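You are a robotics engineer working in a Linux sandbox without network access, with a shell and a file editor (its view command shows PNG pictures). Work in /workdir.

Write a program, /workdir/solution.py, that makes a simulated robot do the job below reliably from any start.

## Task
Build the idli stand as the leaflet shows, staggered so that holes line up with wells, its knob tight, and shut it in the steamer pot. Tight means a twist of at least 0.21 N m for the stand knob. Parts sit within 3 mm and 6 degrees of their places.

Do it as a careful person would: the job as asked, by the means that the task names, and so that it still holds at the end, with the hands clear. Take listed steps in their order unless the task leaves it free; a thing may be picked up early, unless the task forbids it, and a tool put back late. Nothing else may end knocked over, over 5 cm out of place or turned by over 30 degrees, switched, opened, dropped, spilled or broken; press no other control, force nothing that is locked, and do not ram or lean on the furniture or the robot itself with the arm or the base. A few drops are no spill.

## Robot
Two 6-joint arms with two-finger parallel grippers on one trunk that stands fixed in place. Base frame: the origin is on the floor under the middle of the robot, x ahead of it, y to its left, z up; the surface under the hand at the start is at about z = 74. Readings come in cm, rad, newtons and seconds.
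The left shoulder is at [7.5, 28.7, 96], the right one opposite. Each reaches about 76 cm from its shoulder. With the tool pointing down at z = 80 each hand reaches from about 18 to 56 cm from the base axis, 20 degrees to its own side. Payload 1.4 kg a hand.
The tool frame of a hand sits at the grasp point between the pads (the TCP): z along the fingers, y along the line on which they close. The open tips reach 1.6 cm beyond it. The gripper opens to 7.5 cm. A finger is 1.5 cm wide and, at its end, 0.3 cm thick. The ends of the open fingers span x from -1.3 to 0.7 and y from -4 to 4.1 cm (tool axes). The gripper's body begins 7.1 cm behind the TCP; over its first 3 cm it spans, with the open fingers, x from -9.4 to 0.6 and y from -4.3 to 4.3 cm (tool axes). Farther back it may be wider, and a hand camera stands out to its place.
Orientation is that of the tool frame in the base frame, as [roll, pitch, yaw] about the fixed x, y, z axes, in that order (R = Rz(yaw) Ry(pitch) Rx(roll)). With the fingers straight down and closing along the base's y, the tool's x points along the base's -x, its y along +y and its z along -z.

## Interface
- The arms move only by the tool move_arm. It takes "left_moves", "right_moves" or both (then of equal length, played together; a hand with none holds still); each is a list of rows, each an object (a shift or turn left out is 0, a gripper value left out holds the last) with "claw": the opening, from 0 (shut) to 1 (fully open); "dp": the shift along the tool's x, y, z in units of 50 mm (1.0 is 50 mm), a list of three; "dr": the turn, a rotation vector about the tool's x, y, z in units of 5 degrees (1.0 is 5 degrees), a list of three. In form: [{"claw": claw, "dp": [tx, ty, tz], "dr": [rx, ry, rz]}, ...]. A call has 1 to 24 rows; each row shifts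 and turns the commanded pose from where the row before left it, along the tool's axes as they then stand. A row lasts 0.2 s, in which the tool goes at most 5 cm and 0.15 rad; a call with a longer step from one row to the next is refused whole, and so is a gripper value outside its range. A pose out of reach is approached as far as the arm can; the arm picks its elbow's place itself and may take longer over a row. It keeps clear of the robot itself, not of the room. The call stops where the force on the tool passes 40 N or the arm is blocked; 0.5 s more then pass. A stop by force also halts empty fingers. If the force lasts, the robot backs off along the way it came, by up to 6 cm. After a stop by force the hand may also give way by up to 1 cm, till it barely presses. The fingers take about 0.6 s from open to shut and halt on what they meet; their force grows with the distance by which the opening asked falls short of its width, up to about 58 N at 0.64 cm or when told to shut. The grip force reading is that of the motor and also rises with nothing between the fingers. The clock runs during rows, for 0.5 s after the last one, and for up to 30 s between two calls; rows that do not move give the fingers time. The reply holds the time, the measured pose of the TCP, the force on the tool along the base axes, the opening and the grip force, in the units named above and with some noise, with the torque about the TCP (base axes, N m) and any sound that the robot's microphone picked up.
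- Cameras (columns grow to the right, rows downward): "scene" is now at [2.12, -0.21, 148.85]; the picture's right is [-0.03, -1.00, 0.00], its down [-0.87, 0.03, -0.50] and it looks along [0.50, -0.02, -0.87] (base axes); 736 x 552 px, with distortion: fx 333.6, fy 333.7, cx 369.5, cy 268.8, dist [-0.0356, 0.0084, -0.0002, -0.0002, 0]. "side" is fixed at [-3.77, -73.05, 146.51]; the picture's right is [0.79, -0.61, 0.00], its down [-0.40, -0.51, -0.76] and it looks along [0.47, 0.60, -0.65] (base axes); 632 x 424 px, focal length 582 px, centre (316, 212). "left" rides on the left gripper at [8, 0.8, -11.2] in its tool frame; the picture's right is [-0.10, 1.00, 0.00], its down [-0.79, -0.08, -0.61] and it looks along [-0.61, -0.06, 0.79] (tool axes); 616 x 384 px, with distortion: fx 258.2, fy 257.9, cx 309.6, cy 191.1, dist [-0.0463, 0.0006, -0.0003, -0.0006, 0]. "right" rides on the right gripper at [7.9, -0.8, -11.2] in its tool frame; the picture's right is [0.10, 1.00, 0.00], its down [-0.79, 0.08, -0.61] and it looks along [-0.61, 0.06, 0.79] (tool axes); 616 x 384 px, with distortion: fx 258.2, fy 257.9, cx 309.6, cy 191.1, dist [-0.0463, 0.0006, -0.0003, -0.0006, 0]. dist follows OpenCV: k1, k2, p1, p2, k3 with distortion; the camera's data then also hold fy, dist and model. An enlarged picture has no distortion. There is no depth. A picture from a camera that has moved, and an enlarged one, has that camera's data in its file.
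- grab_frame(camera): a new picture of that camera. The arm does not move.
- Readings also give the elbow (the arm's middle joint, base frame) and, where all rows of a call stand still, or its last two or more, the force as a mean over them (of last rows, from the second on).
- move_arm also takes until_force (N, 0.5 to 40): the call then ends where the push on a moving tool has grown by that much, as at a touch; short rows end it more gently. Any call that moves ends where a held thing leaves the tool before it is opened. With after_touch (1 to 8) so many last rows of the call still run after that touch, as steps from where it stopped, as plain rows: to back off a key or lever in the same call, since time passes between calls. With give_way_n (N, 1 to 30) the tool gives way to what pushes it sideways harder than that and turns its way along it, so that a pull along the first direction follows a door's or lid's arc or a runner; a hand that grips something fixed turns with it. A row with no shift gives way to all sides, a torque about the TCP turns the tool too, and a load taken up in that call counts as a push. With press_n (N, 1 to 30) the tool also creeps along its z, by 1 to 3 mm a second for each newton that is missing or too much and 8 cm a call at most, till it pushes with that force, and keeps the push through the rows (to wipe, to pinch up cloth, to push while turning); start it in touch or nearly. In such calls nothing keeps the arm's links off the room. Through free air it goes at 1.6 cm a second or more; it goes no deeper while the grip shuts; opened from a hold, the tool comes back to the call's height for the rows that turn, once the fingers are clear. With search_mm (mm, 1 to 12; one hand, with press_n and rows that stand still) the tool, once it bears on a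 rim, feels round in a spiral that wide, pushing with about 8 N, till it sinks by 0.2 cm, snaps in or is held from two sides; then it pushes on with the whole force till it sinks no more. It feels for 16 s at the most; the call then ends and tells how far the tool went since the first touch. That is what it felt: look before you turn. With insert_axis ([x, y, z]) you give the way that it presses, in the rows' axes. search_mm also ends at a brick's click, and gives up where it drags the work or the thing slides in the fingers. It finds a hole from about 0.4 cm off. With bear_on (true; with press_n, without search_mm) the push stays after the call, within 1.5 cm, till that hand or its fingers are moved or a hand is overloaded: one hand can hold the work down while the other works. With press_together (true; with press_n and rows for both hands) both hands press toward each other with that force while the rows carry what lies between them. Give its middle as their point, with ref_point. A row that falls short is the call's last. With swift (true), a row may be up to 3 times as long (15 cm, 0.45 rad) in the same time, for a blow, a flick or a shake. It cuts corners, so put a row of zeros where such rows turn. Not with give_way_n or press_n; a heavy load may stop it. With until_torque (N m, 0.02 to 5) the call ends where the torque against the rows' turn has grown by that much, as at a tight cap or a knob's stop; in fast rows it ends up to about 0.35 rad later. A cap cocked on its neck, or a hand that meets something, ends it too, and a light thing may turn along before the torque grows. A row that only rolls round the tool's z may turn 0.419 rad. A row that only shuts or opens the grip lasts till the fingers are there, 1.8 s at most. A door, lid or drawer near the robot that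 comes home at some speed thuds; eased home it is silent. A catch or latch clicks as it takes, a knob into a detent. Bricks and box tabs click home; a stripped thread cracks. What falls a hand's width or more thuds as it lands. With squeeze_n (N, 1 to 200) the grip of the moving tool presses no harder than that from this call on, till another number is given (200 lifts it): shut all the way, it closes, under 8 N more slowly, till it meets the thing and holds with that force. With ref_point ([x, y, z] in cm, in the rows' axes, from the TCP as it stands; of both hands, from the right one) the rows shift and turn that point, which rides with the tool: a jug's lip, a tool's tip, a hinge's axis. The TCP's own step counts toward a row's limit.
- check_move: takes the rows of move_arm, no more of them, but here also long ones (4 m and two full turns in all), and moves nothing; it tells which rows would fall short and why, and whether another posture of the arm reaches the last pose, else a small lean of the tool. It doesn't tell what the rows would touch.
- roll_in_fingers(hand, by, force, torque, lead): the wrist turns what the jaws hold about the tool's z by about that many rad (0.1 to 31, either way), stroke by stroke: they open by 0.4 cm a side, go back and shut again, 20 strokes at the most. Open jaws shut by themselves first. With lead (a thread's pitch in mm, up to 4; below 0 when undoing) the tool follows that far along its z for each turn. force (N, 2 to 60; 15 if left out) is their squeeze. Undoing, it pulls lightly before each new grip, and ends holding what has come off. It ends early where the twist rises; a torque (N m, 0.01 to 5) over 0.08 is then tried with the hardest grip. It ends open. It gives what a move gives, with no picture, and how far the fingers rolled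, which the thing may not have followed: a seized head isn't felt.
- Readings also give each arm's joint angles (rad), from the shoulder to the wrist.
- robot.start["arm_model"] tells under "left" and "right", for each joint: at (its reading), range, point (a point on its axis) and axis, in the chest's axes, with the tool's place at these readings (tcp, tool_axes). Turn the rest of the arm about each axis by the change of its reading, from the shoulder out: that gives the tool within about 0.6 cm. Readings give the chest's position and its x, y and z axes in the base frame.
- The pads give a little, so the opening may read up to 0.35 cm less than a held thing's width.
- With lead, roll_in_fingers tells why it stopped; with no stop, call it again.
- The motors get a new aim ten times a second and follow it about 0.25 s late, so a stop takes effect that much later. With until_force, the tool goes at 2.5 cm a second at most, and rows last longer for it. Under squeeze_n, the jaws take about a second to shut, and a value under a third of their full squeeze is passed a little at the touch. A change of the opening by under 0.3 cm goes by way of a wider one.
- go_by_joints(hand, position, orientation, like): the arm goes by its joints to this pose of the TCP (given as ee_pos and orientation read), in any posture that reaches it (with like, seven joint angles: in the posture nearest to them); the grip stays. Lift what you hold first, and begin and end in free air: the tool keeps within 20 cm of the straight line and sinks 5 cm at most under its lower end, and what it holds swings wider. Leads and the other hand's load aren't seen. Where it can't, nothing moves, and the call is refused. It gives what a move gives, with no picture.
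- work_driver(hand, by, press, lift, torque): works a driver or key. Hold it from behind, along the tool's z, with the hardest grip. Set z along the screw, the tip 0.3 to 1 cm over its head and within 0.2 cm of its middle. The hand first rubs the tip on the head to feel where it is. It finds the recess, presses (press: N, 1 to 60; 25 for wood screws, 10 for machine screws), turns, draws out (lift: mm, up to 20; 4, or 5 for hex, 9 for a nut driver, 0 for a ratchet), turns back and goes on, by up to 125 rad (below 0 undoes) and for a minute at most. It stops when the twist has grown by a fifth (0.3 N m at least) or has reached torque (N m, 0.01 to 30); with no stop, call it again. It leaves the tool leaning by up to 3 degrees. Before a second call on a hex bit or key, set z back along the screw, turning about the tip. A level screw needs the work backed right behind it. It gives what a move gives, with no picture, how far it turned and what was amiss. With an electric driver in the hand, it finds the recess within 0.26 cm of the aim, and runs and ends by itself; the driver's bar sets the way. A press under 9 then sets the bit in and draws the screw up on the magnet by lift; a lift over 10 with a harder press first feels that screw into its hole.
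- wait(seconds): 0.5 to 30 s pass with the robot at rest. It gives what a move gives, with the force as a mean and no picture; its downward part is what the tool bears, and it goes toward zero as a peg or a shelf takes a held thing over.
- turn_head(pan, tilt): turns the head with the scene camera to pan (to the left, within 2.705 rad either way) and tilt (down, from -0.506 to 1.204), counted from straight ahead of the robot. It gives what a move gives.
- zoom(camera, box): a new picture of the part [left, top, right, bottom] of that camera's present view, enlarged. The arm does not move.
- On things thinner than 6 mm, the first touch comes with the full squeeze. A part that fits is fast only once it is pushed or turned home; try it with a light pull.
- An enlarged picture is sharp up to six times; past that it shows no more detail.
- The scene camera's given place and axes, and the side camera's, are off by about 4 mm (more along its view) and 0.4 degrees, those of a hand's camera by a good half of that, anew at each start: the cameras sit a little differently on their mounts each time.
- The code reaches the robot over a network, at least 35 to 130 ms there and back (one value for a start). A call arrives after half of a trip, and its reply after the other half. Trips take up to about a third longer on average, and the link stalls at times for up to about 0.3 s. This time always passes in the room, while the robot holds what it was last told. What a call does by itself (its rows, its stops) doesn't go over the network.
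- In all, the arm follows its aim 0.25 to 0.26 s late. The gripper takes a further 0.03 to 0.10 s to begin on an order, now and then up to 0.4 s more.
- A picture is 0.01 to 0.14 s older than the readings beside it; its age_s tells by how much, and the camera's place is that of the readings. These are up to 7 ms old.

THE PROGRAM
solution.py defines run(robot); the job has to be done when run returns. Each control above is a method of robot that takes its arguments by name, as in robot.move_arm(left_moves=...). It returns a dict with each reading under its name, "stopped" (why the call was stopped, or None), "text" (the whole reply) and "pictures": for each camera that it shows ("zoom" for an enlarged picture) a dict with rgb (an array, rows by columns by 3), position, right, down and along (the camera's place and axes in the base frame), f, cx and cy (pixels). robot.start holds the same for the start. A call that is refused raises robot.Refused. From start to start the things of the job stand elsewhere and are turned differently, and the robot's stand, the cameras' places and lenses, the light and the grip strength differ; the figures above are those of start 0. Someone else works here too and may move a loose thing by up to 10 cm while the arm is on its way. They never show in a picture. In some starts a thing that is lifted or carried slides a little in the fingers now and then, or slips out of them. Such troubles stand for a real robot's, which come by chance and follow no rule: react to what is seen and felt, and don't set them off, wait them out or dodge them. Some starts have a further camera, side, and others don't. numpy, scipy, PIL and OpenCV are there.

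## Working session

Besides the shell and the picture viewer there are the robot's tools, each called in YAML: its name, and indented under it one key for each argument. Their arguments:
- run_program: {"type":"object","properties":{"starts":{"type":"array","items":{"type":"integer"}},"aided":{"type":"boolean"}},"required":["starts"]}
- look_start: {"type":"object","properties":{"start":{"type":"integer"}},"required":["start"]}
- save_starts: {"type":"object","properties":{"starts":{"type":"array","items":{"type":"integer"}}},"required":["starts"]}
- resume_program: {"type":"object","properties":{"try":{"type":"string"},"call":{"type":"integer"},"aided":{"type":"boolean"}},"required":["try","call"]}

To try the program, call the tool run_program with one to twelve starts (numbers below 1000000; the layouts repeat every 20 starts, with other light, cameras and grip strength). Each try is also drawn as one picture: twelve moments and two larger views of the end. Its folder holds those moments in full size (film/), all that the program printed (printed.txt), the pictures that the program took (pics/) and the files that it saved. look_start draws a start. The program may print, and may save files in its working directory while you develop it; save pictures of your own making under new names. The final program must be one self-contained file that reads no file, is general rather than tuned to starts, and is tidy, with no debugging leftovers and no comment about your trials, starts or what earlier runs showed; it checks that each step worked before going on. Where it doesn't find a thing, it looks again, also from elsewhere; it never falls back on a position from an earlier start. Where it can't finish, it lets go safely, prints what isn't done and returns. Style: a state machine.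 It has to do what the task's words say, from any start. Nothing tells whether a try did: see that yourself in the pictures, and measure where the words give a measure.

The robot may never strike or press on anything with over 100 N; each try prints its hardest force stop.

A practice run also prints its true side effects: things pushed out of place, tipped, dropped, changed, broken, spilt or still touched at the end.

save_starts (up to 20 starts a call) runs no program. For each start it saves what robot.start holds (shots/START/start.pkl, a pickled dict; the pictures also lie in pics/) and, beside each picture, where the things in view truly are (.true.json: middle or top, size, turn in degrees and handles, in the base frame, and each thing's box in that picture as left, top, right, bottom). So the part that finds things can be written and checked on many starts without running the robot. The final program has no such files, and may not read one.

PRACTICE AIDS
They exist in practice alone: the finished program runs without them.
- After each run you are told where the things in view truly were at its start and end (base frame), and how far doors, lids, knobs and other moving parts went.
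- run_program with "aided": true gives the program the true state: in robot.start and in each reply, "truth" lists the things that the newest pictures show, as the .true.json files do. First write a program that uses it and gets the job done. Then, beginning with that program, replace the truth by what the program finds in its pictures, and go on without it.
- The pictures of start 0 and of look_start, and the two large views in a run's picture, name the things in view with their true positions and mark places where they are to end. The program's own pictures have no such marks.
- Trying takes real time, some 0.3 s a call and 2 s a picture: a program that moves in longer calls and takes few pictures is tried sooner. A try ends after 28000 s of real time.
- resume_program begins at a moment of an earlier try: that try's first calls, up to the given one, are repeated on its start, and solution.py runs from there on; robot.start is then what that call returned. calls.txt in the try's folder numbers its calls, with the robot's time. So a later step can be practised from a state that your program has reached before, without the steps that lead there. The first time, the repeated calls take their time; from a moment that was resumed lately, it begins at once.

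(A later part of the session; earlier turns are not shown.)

run_program:
  starts: [113,133,119,103,104,102,107,110,112,115]

```text
start 113: the program ran to its end; ended at 852 s after 887 calls; force stops 0; side effects: none; picture: runs/024_start113/film.png
truly, at the start (base frame, cm): idli stand middle [48.1, -9.2, 82.1], turned -91.0 degrees; idli plate middle [37.4, 32.1, 75.5], turned -93.0 degrees; spacer sleeve middle [61.1, -10.7, 75.0], turned -146.0 degrees; idli plate middle [36.6, 14.0, 75.5], turned -68.0 degrees; spacer sleeve middle [33.7, -4.5, 75.0], turned -162.0 degrees; idli plate middle [55.8, 38.0, 75.5], turned 101.0 degrees; spacer sleeve middle [38.3, -10.1, 75.0], turned 89.0 degrees; idli plate middle [54.6, 13.2, 75.5], turned -83.0 degrees; steamer pot middle [54.7, -32.0, 81.8], turned -45.0 degrees; steamer lid middle [36.3, -45.1, 77.8], turned -88.0 degrees; stand knob middle [26.8, -17.7, 75.6], turned 45.0 degrees; orange tray middle [34.7, -23.5, 74.5], turned -90.0 degrees; teal tray middle [46.0, 22.6, 74.5], turned -93.0 degrees
truly, at the end (base frame, cm): idli stand middle [47.9, -9.4, 82.1], turned -91.0 degrees; idli plate middle [47.8, -9.4, 81.0], turned -157.0 degrees; spacer sleeve middle [47.9, -9.5, 76.6], turned -82.0 degrees; idli plate middle [47.9, -9.4, 77.7], turned -97.0 degrees; spacer sleeve middle [47.9, -9.5, 79.9], turned -177.0 degrees; idli plate middle [55.8, 38.0, 75.5], turned 101.0 degrees; spacer sleeve middle [38.3, -10.1, 75.0], turned 89.0 degrees; idli plate middle [47.9, -9.5, 84.3], turned -97.0 degrees; steamer pot middle [54.7, -32.0, 81.8], turned -45.0 degrees; steamer lid middle [50.0, -55.7, 77.8], turned -92.0 degrees; stand knob middle [26.3, -18.5, 75.5],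 turned 61.0 degrees; orange tray middle [35.1, -23.7, 74.5], turned -90.0 degrees
Looking again: the fingers have not closed on the lying spacer.
Looking again: the next part can't be found or reached.
Looking again: the next part can't be found or reached.
Looking again: the next part can't be found or reached.
Not done: stacking the spacers and plates, tightening the knob, setting the stand in the pot, shutting the pot.

start 133: the program ran to its end; ended at 890 s after 785 calls; force stops 0; side effects: none; picture: runs/024_start133/film.png
truly, at the start (base frame, cm): idli stand middle [48.1, -9.3, 82.1], turned -91.0 degrees; idli plate middle [37.4, 32.1, 75.5], turned -93.0 degrees; spacer sleeve middle [61.1, -10.7, 75.0], turned -146.0 degrees; idli plate middle [36.6, 14.0, 75.5], turned -68.0 degrees; spacer sleeve middle [33.7, -4.6, 75.0], turned -162.0 degrees; idli plate middle [55.8, 38.0, 75.5], turned 101.0 degrees; spacer sleeve middle [38.3, -10.1, 75.0], turned 89.0 degrees; idli plate middle [54.6, 13.1, 75.5], turned -83.0 degrees; steamer pot middle [54.7, -32.0, 81.8], turned -45.0 degrees; steamer lid middle [36.3, -45.1, 77.8], turned -88.0 degrees; stand knob middle [26.8, -17.7, 75.6], turned 45.0 degrees; orange tray middle [34.7, -23.5, 74.5], turned -90.0 degrees; teal tray middle [46.0, 22.6, 74.5], turned -93.0 degrees
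truly, at the end (base frame, cm): idli stand middle [54.6, -32.1, 82.5], turned -180.0 degrees; idli plate middle [54.6, -32.0, 81.4], turned 113.0 degrees; spacer sleeve middle [54.6, -32.1, 77.0], turned -175.0 degrees; idli plate middle [54.6, -32.0, 78.1], turned 173.0 degrees; spacer sleeve middle [54.7, -32.0, 80.3], turned 93.0 degrees; idli plate middle [54.6, -32.0, 84.7], turned -68.0 degrees; spacer sleeve middle [54.6, -32.0, 83.6], turned -6.0 degrees; idli plate middle [54.6, -32.0, 88.0], turned 111.0 degrees; steamer pot middle [54.7, -32.0, 81.8], turned -45.0 degrees; steamer lid middle [54.7, -31.9, 92.5], turned -50.0 degrees; stand knob middle [54.6, -32.1, 90.8], turned -115.0 degrees; orange tray middle [34.7, -23.5, 74.5], turned -90.0 degrees
Looking again: the lying spacer is not where it was.
The stand is built, its knob is tight and it is shut in the pot.

start 119: the program ran to its end; ended at 1013 s after 718 calls; force stops 0; side effects: none; picture: runs/024_start119/film.png
truly, at the start (base frame, cm): idli stand middle [47.1, -8.3, 82.1], turned 160.0 degrees; spacer sleeve middle [35.1, -11.3, 75.0], turned 2.0 degrees; idli plate middle [30.2, 29.5, 75.5], turned -88.0 degrees; idli plate middle [30.9, 11.4, 75.5], turned -63.0 degrees; spacer sleeve middle [34.4, -3.9, 75.0], turned -41.0 degrees; idli plate middle [48.3, 30.2, 75.5], turned -128.0 degrees; spacer sleeve middle [29.2, -20.2, 75.4], turned -155.0 degrees; idli plate middle [49.0, 12.1, 75.5], turned -78.0 degrees; steamer pot middle [49.7, -32.0, 81.8], turned -45.0 degrees; steamer lid middle [33.2, -45.5, 77.8], turned -90.0 degrees; stand knob middle [27.3, -11.5, 75.6], turned 111.0 degrees; orange tray middle [28.6, -24.1, 74.5], turned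 -91.0 degrees; teal tray middle [39.6, 20.8, 74.5], turned -88.0 degrees
truly, at the end (base frame, cm): idli stand middle [47.2, -29.1, 82.5], turned 32.0 degrees; spacer sleeve middle [47.1, -29.1, 80.3], turned -149.0 degrees; idli plate middle [47.1, -29.1, 88.0], turned -166.0 degrees; idli plate middle [47.2, -29.1, 78.1], turned 136.0 degrees; spacer sleeve middle [47.2, -29.2, 77.0], turned 177.0 degrees; idli plate middle [47.1, -29.1, 81.4], turned 76.0 degrees; spacer sleeve middle [47.1, -29.1, 86.9], turned 52.0 degrees; idli plate middle [47.1, -29.1, 84.7], turned 135.0 degrees; steamer pot middle [47.1, -29.2, 81.8], turned -44.0 degrees; steamer lid middle [47.0, -29.2, 92.6], turned -45.0 degrees; stand knob middle [47.2, -29.1, 90.8], turned -77.0 degrees; orange tray middle [28.6, -24.1, 74.5], turned -91.0 degrees
Looking again: dropped on purpose.
Looking again: dropped on purpose.
Looking again: the stand is not where it was.
The stand is built, its knob is tight and it is shut in the pot.

start 103: the program did not end by itself; ended at 88 s after 107 calls; force stops 0; side effects: none; picture: runs/024_start103/film.png
truly, at the start (base frame, cm): idli stand middle [47.3, 3.8, 82.1], turned 5.0 degrees; spacer sleeve middle [37.6, -10.6, 75.0], turned -61.0 degrees; idli plate middle [47.0, 39.9, 75.5], turned -91.0 degrees; spacer sleeve middle [36.1, -22.2, 75.0], turned 161.0 degrees; idli plate middle [46.6, 21.8, 75.5], turned -66.0 degrees; spacer sleeve middle [60.0, 2.3, 75.0], turned -139.0 degrees; idli plate middle [65.1, 39.6, 75.5], turned -131.0 degrees; spacer sleeve middle [43.7, -25.4, 75.0], turned 113.0 degrees; idli plate middle [64.7, 21.5, 75.5], turned -81.0 degrees; steamer pot middle [64.7, -22.0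, 81.8], turned -45.0 degrees; steamer lid middle [47.6, -33.9, 78.4], turned -90.0 degrees; stand knob middle [37.2, 3.9, 75.6], turned 168.0 degrees; teal tray middle [55.9, 30.7, 74.5], turned -91.0 degrees; orange tray middle [44.7, -13.5, 74.5], turned -90.0 degrees
truly, at the end (base frame, cm): idli stand middle [47.3, 3.8, 82.1], turned 5.0 degrees; spacer sleeve middle [37.6, -10.6, 75.0], turned -61.0 degrees; idli plate middle [47.0, 39.9, 75.5], turned -91.0 degrees; spacer sleeve middle [36.1, -22.2, 75.0], turned 161.0 degrees; idli plate middle [46.6, 21.8, 75.5], turned -66.0 degrees; spacer sleeve middle [60.0, 2.3, 75.0], turned -139.0 degrees; idli plate middle [65.1, 39.6, 75.5], turned -131.0 degrees; spacer sleeve middle [43.7, -25.4, 75.0], turned 113.0 degrees; idli plate middle [64.7, 21.5, 75.5], turned -81.0 degrees; steamer pot middle [64.7, -22.0, 81.8], turned -45.0 degrees; steamer lid middle [47.6, -33.9, 78.4], turned -90.0 degrees; stand knob middle [37.2, 3.9, 75.6], turned 168.0 degrees

start 104: the program ran to its end; ended at 996 s after 669 calls; force stops 0; side effects: none; picture: runs/024_start104/film.png
truly, at the start (base frame, cm): idli stand middle [44.1, -4.9, 82.1], turned -90.0 degrees; spacer sleeve middle [56.1, -3.8, 75.0], turned -36.0 degrees; idli plate middle [31.0, 31.9, 75.5], turned -90.0 degrees; spacer sleeve middle [33.6, -5.7, 75.0], turned 133.0 degrees; idli plate middle [31.0, 13.8, 75.5], turned -65.0 degrees; spacer sleeve middle [27.9, -31.4, 75.0], turned -114.0 degrees; idli plate middle [49.1, 31.9, 75.5], turned -130.0 degrees; idli plate middle [49.1, 13.8, 75.5], turned -80.0 degrees; steamer pot middle [49.7, -27.0, 81.8], turned -45.0 degrees; steamer lid middle [33.2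, -40.5, 77.8], turned -90.0 degrees; stand knob middle [23.4, -8.9, 75.6], turned 53.0 degrees; teal tray middle [40.1, 22.9, 74.5], turned -90.0 degrees; orange tray middle [29.7, -18.5, 74.5], turned -90.0 degrees
truly, at the end (base frame, cm): idli stand middle [49.7, -26.8, 82.5], turned -46.0 degrees; spacer sleeve middle [49.6, -26.8, 77.0], turned 72.0 degrees; idli plate middle [49.6, -26.8, 88.0], turned -112.0 degrees; spacer sleeve middle [49.6, -26.8, 80.3], turned 167.0 degrees; idli plate middle [49.7, -26.9, 78.1], turned -50.0 degrees; spacer sleeve middle [49.6, -26.8, 86.9], turned 24.0 degrees; idli plate middle [49.6, -26.8, 81.4], turned -111.0 degrees; idli plate middle [49.6, -26.8, 84.7], turned -52.0 degrees; steamer pot middle [49.7, -27.0, 81.8], turned -45.0 degrees; steamer lid middle [49.7, -26.9, 92.6], turned -50.0 degrees; stand knob middle [49.7, -26.8, 90.8], turned 105.0 degrees; orange tray middle [29.7, -18.5, 74.5], turned -90.0 degrees
Looking again: dropped on purpose.
Looking again: dropped on purpose.
The stand is built, its knob is tight and it is shut in the pot.

start 102: the program ran to its end; ended at 1102 s after 781 calls; force stops 0; side effects: none; picture: runs/024_start102/film.png
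truly, at the start (base frame, cm): idli stand middle [47.9, -14.3, 82.1], turned 173.0 degrees; spacer sleeve middle [24.0, -8.5, 75.0], turned 149.0 degrees; idli plate middle [32.1, 24.4, 75.5], turned -92.0 degrees; spacer sleeve middle [25.9, -19.0, 75.0], turned 74.0 degrees; idli plate middle [31.4, 6.3, 75.5], turned -67.0 degrees; spacer sleeve middle [35.5, -10.8, 75.0], turned 166.0 degrees; idli plate middle [57.2, 30.5, 75.4], turned -98.0 degrees; spacer sleeve middle [38.3, -6.2, 75.0], turned -99.0 degrees; idli plate middle [49.5, 5.6, 75.5], turned -82.0 degrees; steamer pot middle [49.7, -37.0, 81.8], turned -45.0 degrees; steamer lid middle [33.2, -50.5, 77.8], turned -90.0 degrees; stand knob middle [37.6, -18.6, 75.6], turned 156.0 degrees; orange tray middle [28.2, -30.3, 74.5], turned -92.0 degrees; teal tray middle [40.8, 15.0, 74.5], turned -92.0 degrees; leaflet middle [72.1, -14.1, 87.3], turned -89.0 degrees
truly, at the end (base frame, cm): idli stand middle [49.7, -36.9, 82.5], turned -133.0 degrees; spacer sleeve middle [49.7, -36.9, 86.9], turned 112.0 degrees; idli plate middle [49.7, -36.9, 84.7], turned -34.0 degrees; spacer sleeve middle [49.7, -36.9, 83.6], turned 72.0 degrees; idli plate middle [49.7, -36.9, 78.1], turned -33.0 degrees; spacer sleeve middle [49.7, -36.9, 80.3], turned -131.0 degrees; idli plate middle [49.7, -36.9, 88.0], turned -93.0 degrees; spacer sleeve middle [49.7, -36.9, 77.0], turned -62.0 degrees; idli plate middle [49.7, -36.9, 81.4], turned 27.0 degrees; steamer pot middle [49.7, -37.0, 81.8], turned -45.0 degrees; steamer lid middle [27.3, -62.5, 77.8], turned -4.0 degrees; stand knob middle [49.7, -36.9, 90.8], turned 179.0 degrees; teal tray middle [40.8, 15.0, 74.5], turned -92.0 degrees; paste cup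 middle [69.7, 16.5, 77.6], turned -90.0 degrees; orange tray middle [28.2, -30.3, 74.5], turned -92.0 degrees; small cooker middle [78.2, 27.5, 79.4], turned -90.0 degrees
Looking again: dropped on purpose.
Looking again: the plate is not where it was.
Looking again: dropped on purpose.
Looking again: the next part can't be found or reached.
dev halt

start 107: the program ran to its end; ended at 425 s after 325 calls; force stops 0; side effects: none; picture: runs/024_start107/film.png
truly, at the start (base frame, cm): idli stand middle [52.8, -3.6, 82.1], turned 170.0 degrees; spacer sleeve middle [36.1, -29.8, 75.0], turned 49.0 degrees; idli plate middle [35.1, 35.3, 75.5], turned -89.0 degrees; spacer sleeve middle [34.7, -15.2, 75.4], turned 116.0 degrees; idli plate middle [35.5, 17.2, 75.5], turned -64.0 degrees; spacer sleeve middle [31.9, 0.8, 75.0], turned -73.0 degrees; idli plate middle [53.2, 35.6, 75.5], turned -129.0 degrees; spacer sleeve middle [28.8, -6.6, 75.0], turned 179.0 degrees; idli plate middle [53.6, 17.5, 75.5], turned -79.0 degrees; steamer pot middle [54.7, -27.0, 81.8], turned -45.0 degrees; steamer lid middle [38.2, -40.5, 77.8], turned -90.0 degrees; stand knob middle [38.7, -0.1, 75.6], turned -121.0 degrees; orange tray middle [34.7, -18.5, 74.5], turned -90.0 degrees; teal tray middle [44.4, 26.4, 74.5], turned -89.0 degrees
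truly, at the end (base frame, cm): idli stand middle [53.1, -0.3, 82.6], turned 173.0 degrees; spacer sleeve middle [36.1, -29.8, 75.0], turned 49.0 degrees; idli plate middle [35.1, 35.3, 75.5], turned -89.0 degrees; spacer sleeve middle [34.7, -15.2, 75.4], turned 116.0 degrees; idli plate middle [48.0, 11.2, 76.0], turned 97.0 degrees; spacer sleeve middle [53.1, 0.2, 77.0], turned -81.0 degrees; idli plate middle [53.2, 35.6, 75.5], turned -129.0 degrees; spacer sleeve middle [28.8, -6.6, 75.0], turned 179.0 degrees; idli plate middle [53.7, 17.6, 75.5], turned -79.0 degrees; steamer pot middle [54.7, -27.0, 81.8], turned -45.0 degrees; steamer lid middle [38.2, -40.5, 77.8], turned -90.0 degrees; stand knob middle [38.7, -0.1, 75.6], turned -121.0 degrees
Looking again: dropped on purpose.
Looking again: the plate is not where it was.
Looking again: the next part can't be found or reached.
Looking again: the next part can't be found or reached.
Not done: stacking the spacers and plates, tightening the knob, setting the stand in the pot, shutting the pot.

start 110: the program ran to its end; ended at 908 s after 635 calls; force stops 0; side effects: none; picture: runs/024_start110/film.png
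truly, at the start (base frame, cm): idli stand middle [49.3, -1.6, 82.1], turned -84.0 degrees; spacer sleeve middle [28.1, -25.5, 75.0], turned 114.0 degrees; idli plate middle [35.9, 34.9, 75.5], turned -88.0 degrees; spacer sleeve middle [33.2, 3.0, 75.0], turned -136.0 degrees; idli plate middle [36.6, 16.8, 75.5], turned -63.0 degrees; spacer sleeve middle [31.8, -6.3, 75.0], turned -102.0 degrees; idli plate middle [54.0, 35.5, 75.5], turned -128.0 degrees; spacer sleeve middle [35.8, -1.4, 75.0], turned -179.0 degrees; idli plate middle [54.7, 17.4, 75.5], turned -78.0 degrees; steamer pot middle [54.7, -27.0, 81.8], turned -45.0 degrees; steamer lid middle [38.2, -40.5, 77.8], turned -90.0 degrees; stand knob middle [31.5, -32.0, 75.6], turned 126.0 degrees; teal tray middle [45.3, 26.1, 74.5], turned -88.0 degrees; orange tray middle [34.7, -18.5, 74.5], turned -90.0 degrees
truly, at the end (base frame, cm): idli stand middle [54.8, -26.8, 82.5], turned 12.0 degrees; spacer sleeve middle [54.7, -26.8, 86.9], turned 166.0 degrees; idli plate middle [54.7, -26.9, 88.0], turned -67.0 degrees; spacer sleeve middle [54.7, -26.8, 83.6], turned -34.0 degrees; idli plate middle [54.7, -26.9, 84.7], turned -6.0 degrees; spacer sleeve middle [54.8, -26.8, 80.3], turned 12.0 degrees; idli plate middle [54.7, -26.9, 81.4], turned -65.0 degrees; spacer sleeve middle [54.7, -26.9, 77.0], turned -72.0 degrees; idli plate middle [54.7, -26.9, 78.1], turned -4.0 degrees; steamer pot middle [54.7, -27.0, 81.8], turned -45.0 degrees; steamer lid middle [54.6, -26.9, 92.6], turned -54.0 degrees; stand knob middle [54.8, -26.8, 90.8], turned -75.0 degrees
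Looking again: the stand is not where it was.
Looking again: dropped on purpose.
The stand is built, its knob is tight and it is shut in the pot.

start 112: the program did not end by itself; ended at 146 s after 167 calls; force stops 0; side effects: idli sleeve1 is still touched; picture: runs/024_start112/film.png
truly, at the start (base frame, cm): idli stand middle [35.5, 8.7, 82.1], turned 83.0 degrees; spacer sleeve middle [33.7, -20.7, 75.0], turned 26.0 degrees; idli plate middle [37.9, 45.3, 75.5], turned -91.0 degrees; spacer sleeve middle [26.2, 5.7, 75.0], turned 74.0 degrees; idli plate middle [37.7, 27.2, 75.5], turned -66.0 degrees; spacer sleeve middle [26.4, -5.9, 75.0], turned 161.0 degrees; idli plate middle [56.0, 45.1, 75.5], turned -131.0 degrees; spacer sleeve middle [54.3, 2.3, 75.0], turned -155.0 degrees; idli plate middle [55.8, 27.0, 75.5], turned -81.0 degrees; steamer pot middle [54.7, -17.0, 81.8], turned -45.0 degrees; steamer lid middle [37.6, -29.0, 78.4], turned -93.0 degrees; stand knob middle [26.4, 1.7, 75.6], turned -1.0 degrees; orange tray middle [34.7, -8.5, 74.5], turned -90.0 degrees; teal tray middle [46.8, 36.2, 74.5], turned -91.0 degrees; paste cup middle [74.7, 36.5, 77.6], turned -90.0 degrees
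truly, at the end (base frame, cm): idli stand middle [35.5, 8.7, 82.1], turned 83.0 degrees; spacer sleeve middle [33.7, -20.7, 75.0], turned 26.0 degrees; idli plate middle [37.9, 45.3, 75.5], turned -91.0 degrees; spacer sleeve middle [35.6, 8.6, 93.8], turned 120.0 degrees; idli plate middle [37.7, 27.2, 75.5], turned -66.0 degrees; spacer sleeve middle [26.4, -5.9, 75.0], turned 161.0 degrees; idli plate middle [56.0, 45.1, 75.5], turned -131.0 degrees; spacer sleeve middle [54.3, 2.3, 75.0], turned -155.0 degrees; idli plate middle [55.8, 27.0, 75.5], turned -81.0 degrees; steamer pot middle [54.7, -17.0, 81.8], turned -45.0 degrees; steamer lid middle [38.0, -34.7, 77.8], turned -103.0 degrees; stand knob middle [26.4, 1.7, 75.6], turned -1.0 degrees; orange tray middle [34.7, -8.5, 74.5], turned -90.0 degrees; teal tray middle [46.8, 36.2, 74.5], turned -91.0 degrees; leaflet middle [76.2, 6.5, 87.3], turned -90.0 degrees

start 115: the program ran to its end; ended at 921 s after 729 calls; force stops 0; side effects: none; picture: runs/024_start115/film.png
truly, at the start (base frame, cm): idli stand middle [39.9, -11.8, 82.1], turned 173.0 degrees; spacer sleeve middle [19.7, -9.4, 75.0], turned -114.0 degrees; idli plate middle [25.0, 24.4, 75.5], turned -90.0 degrees; spacer sleeve middle [48.8, -19.2, 75.0], turned -85.0 degrees; idli plate middle [25.1, 6.3, 75.5], turned -65.0 degrees; spacer sleeve middle [53.1, -15.5, 75.0], turned 144.0 degrees; idli plate middle [43.1, 24.4, 75.5], turned -130.0 degrees; spacer sleeve middle [29.2, -16.3, 75.0], turned -158.0 degrees; idli plate middle [43.2, 6.3, 75.5], turned -80.0 degrees; steamer pot middle [44.7, -37.0, 81.8], turned -45.0 degrees; steamer lid middle [28.2, -50.5, 77.8], turned -90.0 degrees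; stand knob middle [22.8, -15.6, 75.6], turned 46.0 degrees; teal tray middle [34.1, 15.3, 74.5], turned -90.0 degrees; orange tray middle [23.7, -29.9, 74.5], turned -91.0 degrees; leaflet middle [67.1, -14.1, 87.3], turned -90.0 degrees; paste cup middle [64.7, 16.5, 77.6], turned -90.0 degrees
truly, at the end (base frame, cm): idli stand middle [42.5, -11.2, 82.1], turned 172.0 degrees; spacer sleeve middle [42.5, -11.3, 86.5], turned -24.0 degrees; idli plate middle [42.5, -11.3, 87.6], turned -125.0 degrees; spacer sleeve middle [42.6, -11.3, 76.6], turned -71.0 degrees; idli plate middle [42.5, -11.3, 81.0], turned -125.0 degrees; spacer sleeve middle [42.5, -11.2, 79.9], turned 151.0 degrees; idli plate middle [42.5, -11.2, 84.3], turned 175.0 degrees; spacer sleeve middle [42.6, -11.3, 83.2], turned -172.0 degrees; idli plate middle [42.5, -11.3, 77.7], turned -67.0 degrees; steamer pot middle [44.7, -37.0, 81.8], turned -45.0 degrees; steamer lid middle [33.0, -59.4, 77.8], turned -95.0 degrees; stand knob middle [45.5, -14.4, 89.1], turned 52.0 degrees; orange tray middle [23.7, -29.9, 74.5], turned -91.0 degrees
Looking again: dropped on purpose.
Looking again: the knob is not where it was.
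Looking again: the knob is not where it was.
Looking again: the next part can't be found or reached.
Looking again: the next part can't be found or reached.
Looking again: the next part can't be found or reached.
Not done: tightening the knob, setting the stand in the pot, shutting the pot.
```

```bash
cd /workdir; for s in 103 112; do echo "--- $s"; ls runs/024_start$s; tail -n 12 runs/024_start$s/log.txt | cut -c1-200; cat runs/024_start$s/printed.txt | tail; tail -n 3 runs/024_start$s/calls.txt | cut -c1-200; done; for s in 113 133 119 104 102 107 110 115; do tail -n 1 runs/024_start$s/log.txt; done; free -m
```

```text
--- 103
calls.txt
film
film.png
log.txt
pics
printed.txt
solution.py
    cal left [2.58 1.26 1.26 0.49 0.16 2.48 0.55] [ 0.36 -0.36 -0.17  1.92  0.7  -0.32  0.15 -0.5  -0.42  0.34  0.05 -0.11 -0.02 -0.29 -0.01  0.07  0.01  0.18 -0.1 ]
== calibrate call 66 t 49 real 207 cpu 11
    cal right [0.03] 
    cal right [0.42 0.46] 
    cal right [0.53 0.33 0.4 ] 
    cal right [0.53 0.51 0.59 0.41] 
    cal right [0.78 0.73 0.47 0.39 1.46] 
    cal right [1.08 0.75 0.52 0.55 1.38 1.6 ] [ 0.38 -0.51  0.25  2.28  1.07 -0.41  1.   -0.14 -0.07 -0.24 -0.2   0.23  0.04 -0.11  0.04  0.26  0.4   0.26 -0.  ]
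    cal right [1.67 1.45 0.38 0.87 0.94 1.43 3.6 ] [ 0.39 -0.35  0.28  2.26  1.12 -0.4   0.92 -0.21 -0.08 -0.27 -0.22  0.26  0.04 -0.11  0.05  0.26  0.24  0.29  0.08]
    cal right [1.67 1.45 0.38 0.87 0.94 1.43 3.6 ] [ 0.39 -0.35  0.28  2.26  1.12 -0.4   0.92 -0.21 -0.08 -0.27 -0.22  0.26  0.04 -0.11  0.05  0.26  0.24  0.29  0.08]
== look call 83 t 82 real 263 cpu 12
    state at call 83
105 87.5 s zoom
106 87.7 s zoom
107 87.9 s zoom
--- 112
calls.txt
film
film.png
log.txt
pics
printed.txt
solution.py
    slide 159 [26.34  5.85 78.14] lag [-0.16  0.01  0.02  0.14  0.1   0.03] F [ 1.7 -1.2 -2.4] T [-0.01 -0.02 -0.01]
    settle 160 [35.66  8.55 93.56] lag [-0.08  0.09 -0.09  0.2  -0.08  0.09] F [-3.8  2.4 -3.3] T [ 0.   -0.05 -0.03] trim [0. 0. 0.]
      fit ROD pic 161 moved [-0.02 -0.11 -0.35] lean 0.3 yaw -0 share 0.84
      fit SPACER.handle pic 162 moved [ 0.07 -0.14 -0.  ] lean 0.3 yaw 59 share 0.87
      fit SPACER.handle pic 162 moved [ 0.07 -0.14  0.  ] lean 0.5 yaw 59 share 0.87
    track True [35.84  8.38 92.56] yaw 59 lean 0.3 
    rod [35.65  8.7  89.98] off [-0.05  0.   -0.31] [ 36.49 -35.82  93.48   0.17  46.54] 
    slide 163 [35.48  8.8  92.17] lag [-0.07  0.01 -0.    0.03  0.35  0.08] F [-1.3  2.3  0.7] T [ 0.    0.01 -0.05]
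    slide 164 [35.44  8.82 91.49] lag [-0.03 -0.    0.03 -0.11 -0.04 -0.08] F [-0.1 -0.7  1.6] T [ 0.09  0.03 -0.01]
    slide 165 [35.8   8.45 91.12] lag [-0.39  0.36 -0.95  1.1   1.36  0.06] F [-0.5  1.   4. ] T [ 0.04  0.06 -0.05]
    slip_on False [ 0.41 -0.38  0.15]
    slide 166 [35.43  8.94 93.55] lag [-0.01 -0.12 -0.07  0.01  0.01 -0.23] F [ 0.2 -1.  -2.3] T [-0.05 -0.07  0.02]
165 144.4 s move_arm
166 145.6 s move_arm
167 146.1 s zoom
END call 887 t 852 real 2201 cpu 130
END call 785 t 886 real 2367 cpu 87
END call 718 t 1007 real 2603 cpu 100
END call 669 t 989 real 2524 cpu 80
END call 781 t 1102 real 2709 cpu 106
END call 325 t 425 real 1050 cpu 86
END call 635 t 901 real 2390 cpu 80
END call 729 t 921 real 2157 cpu 98
               total        used        free      shared  buff/cache   available
Mem:            3984         355        3437          13         429        3629
Swap:              0           0           0
```

```bash
cd /workdir; ls; wc -l src/*; ls runs | tail -15; free -m
```

```text
pics
runs
shots
solution.py
src
start0
tools
v
   163 src/a_core.py
   306 src/b_vision.py
   102 src/c_things.py
   267 src/d_arm.py
   262 src/e_plan.py
   314 src/f_scene.py
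   677 src/g_job.py
  2091 total
023_start82
023_start85
023_start88
023_start91
023_start97
024_start102
024_start103
024_start104
024_start107
024_start110
024_start112
024_start113
024_start115
024_start119
024_start133
               total        used        free      shared  buff/cache   available
Mem:            3984         356        3476          13         389        3628
Swap:              0           0           0
```

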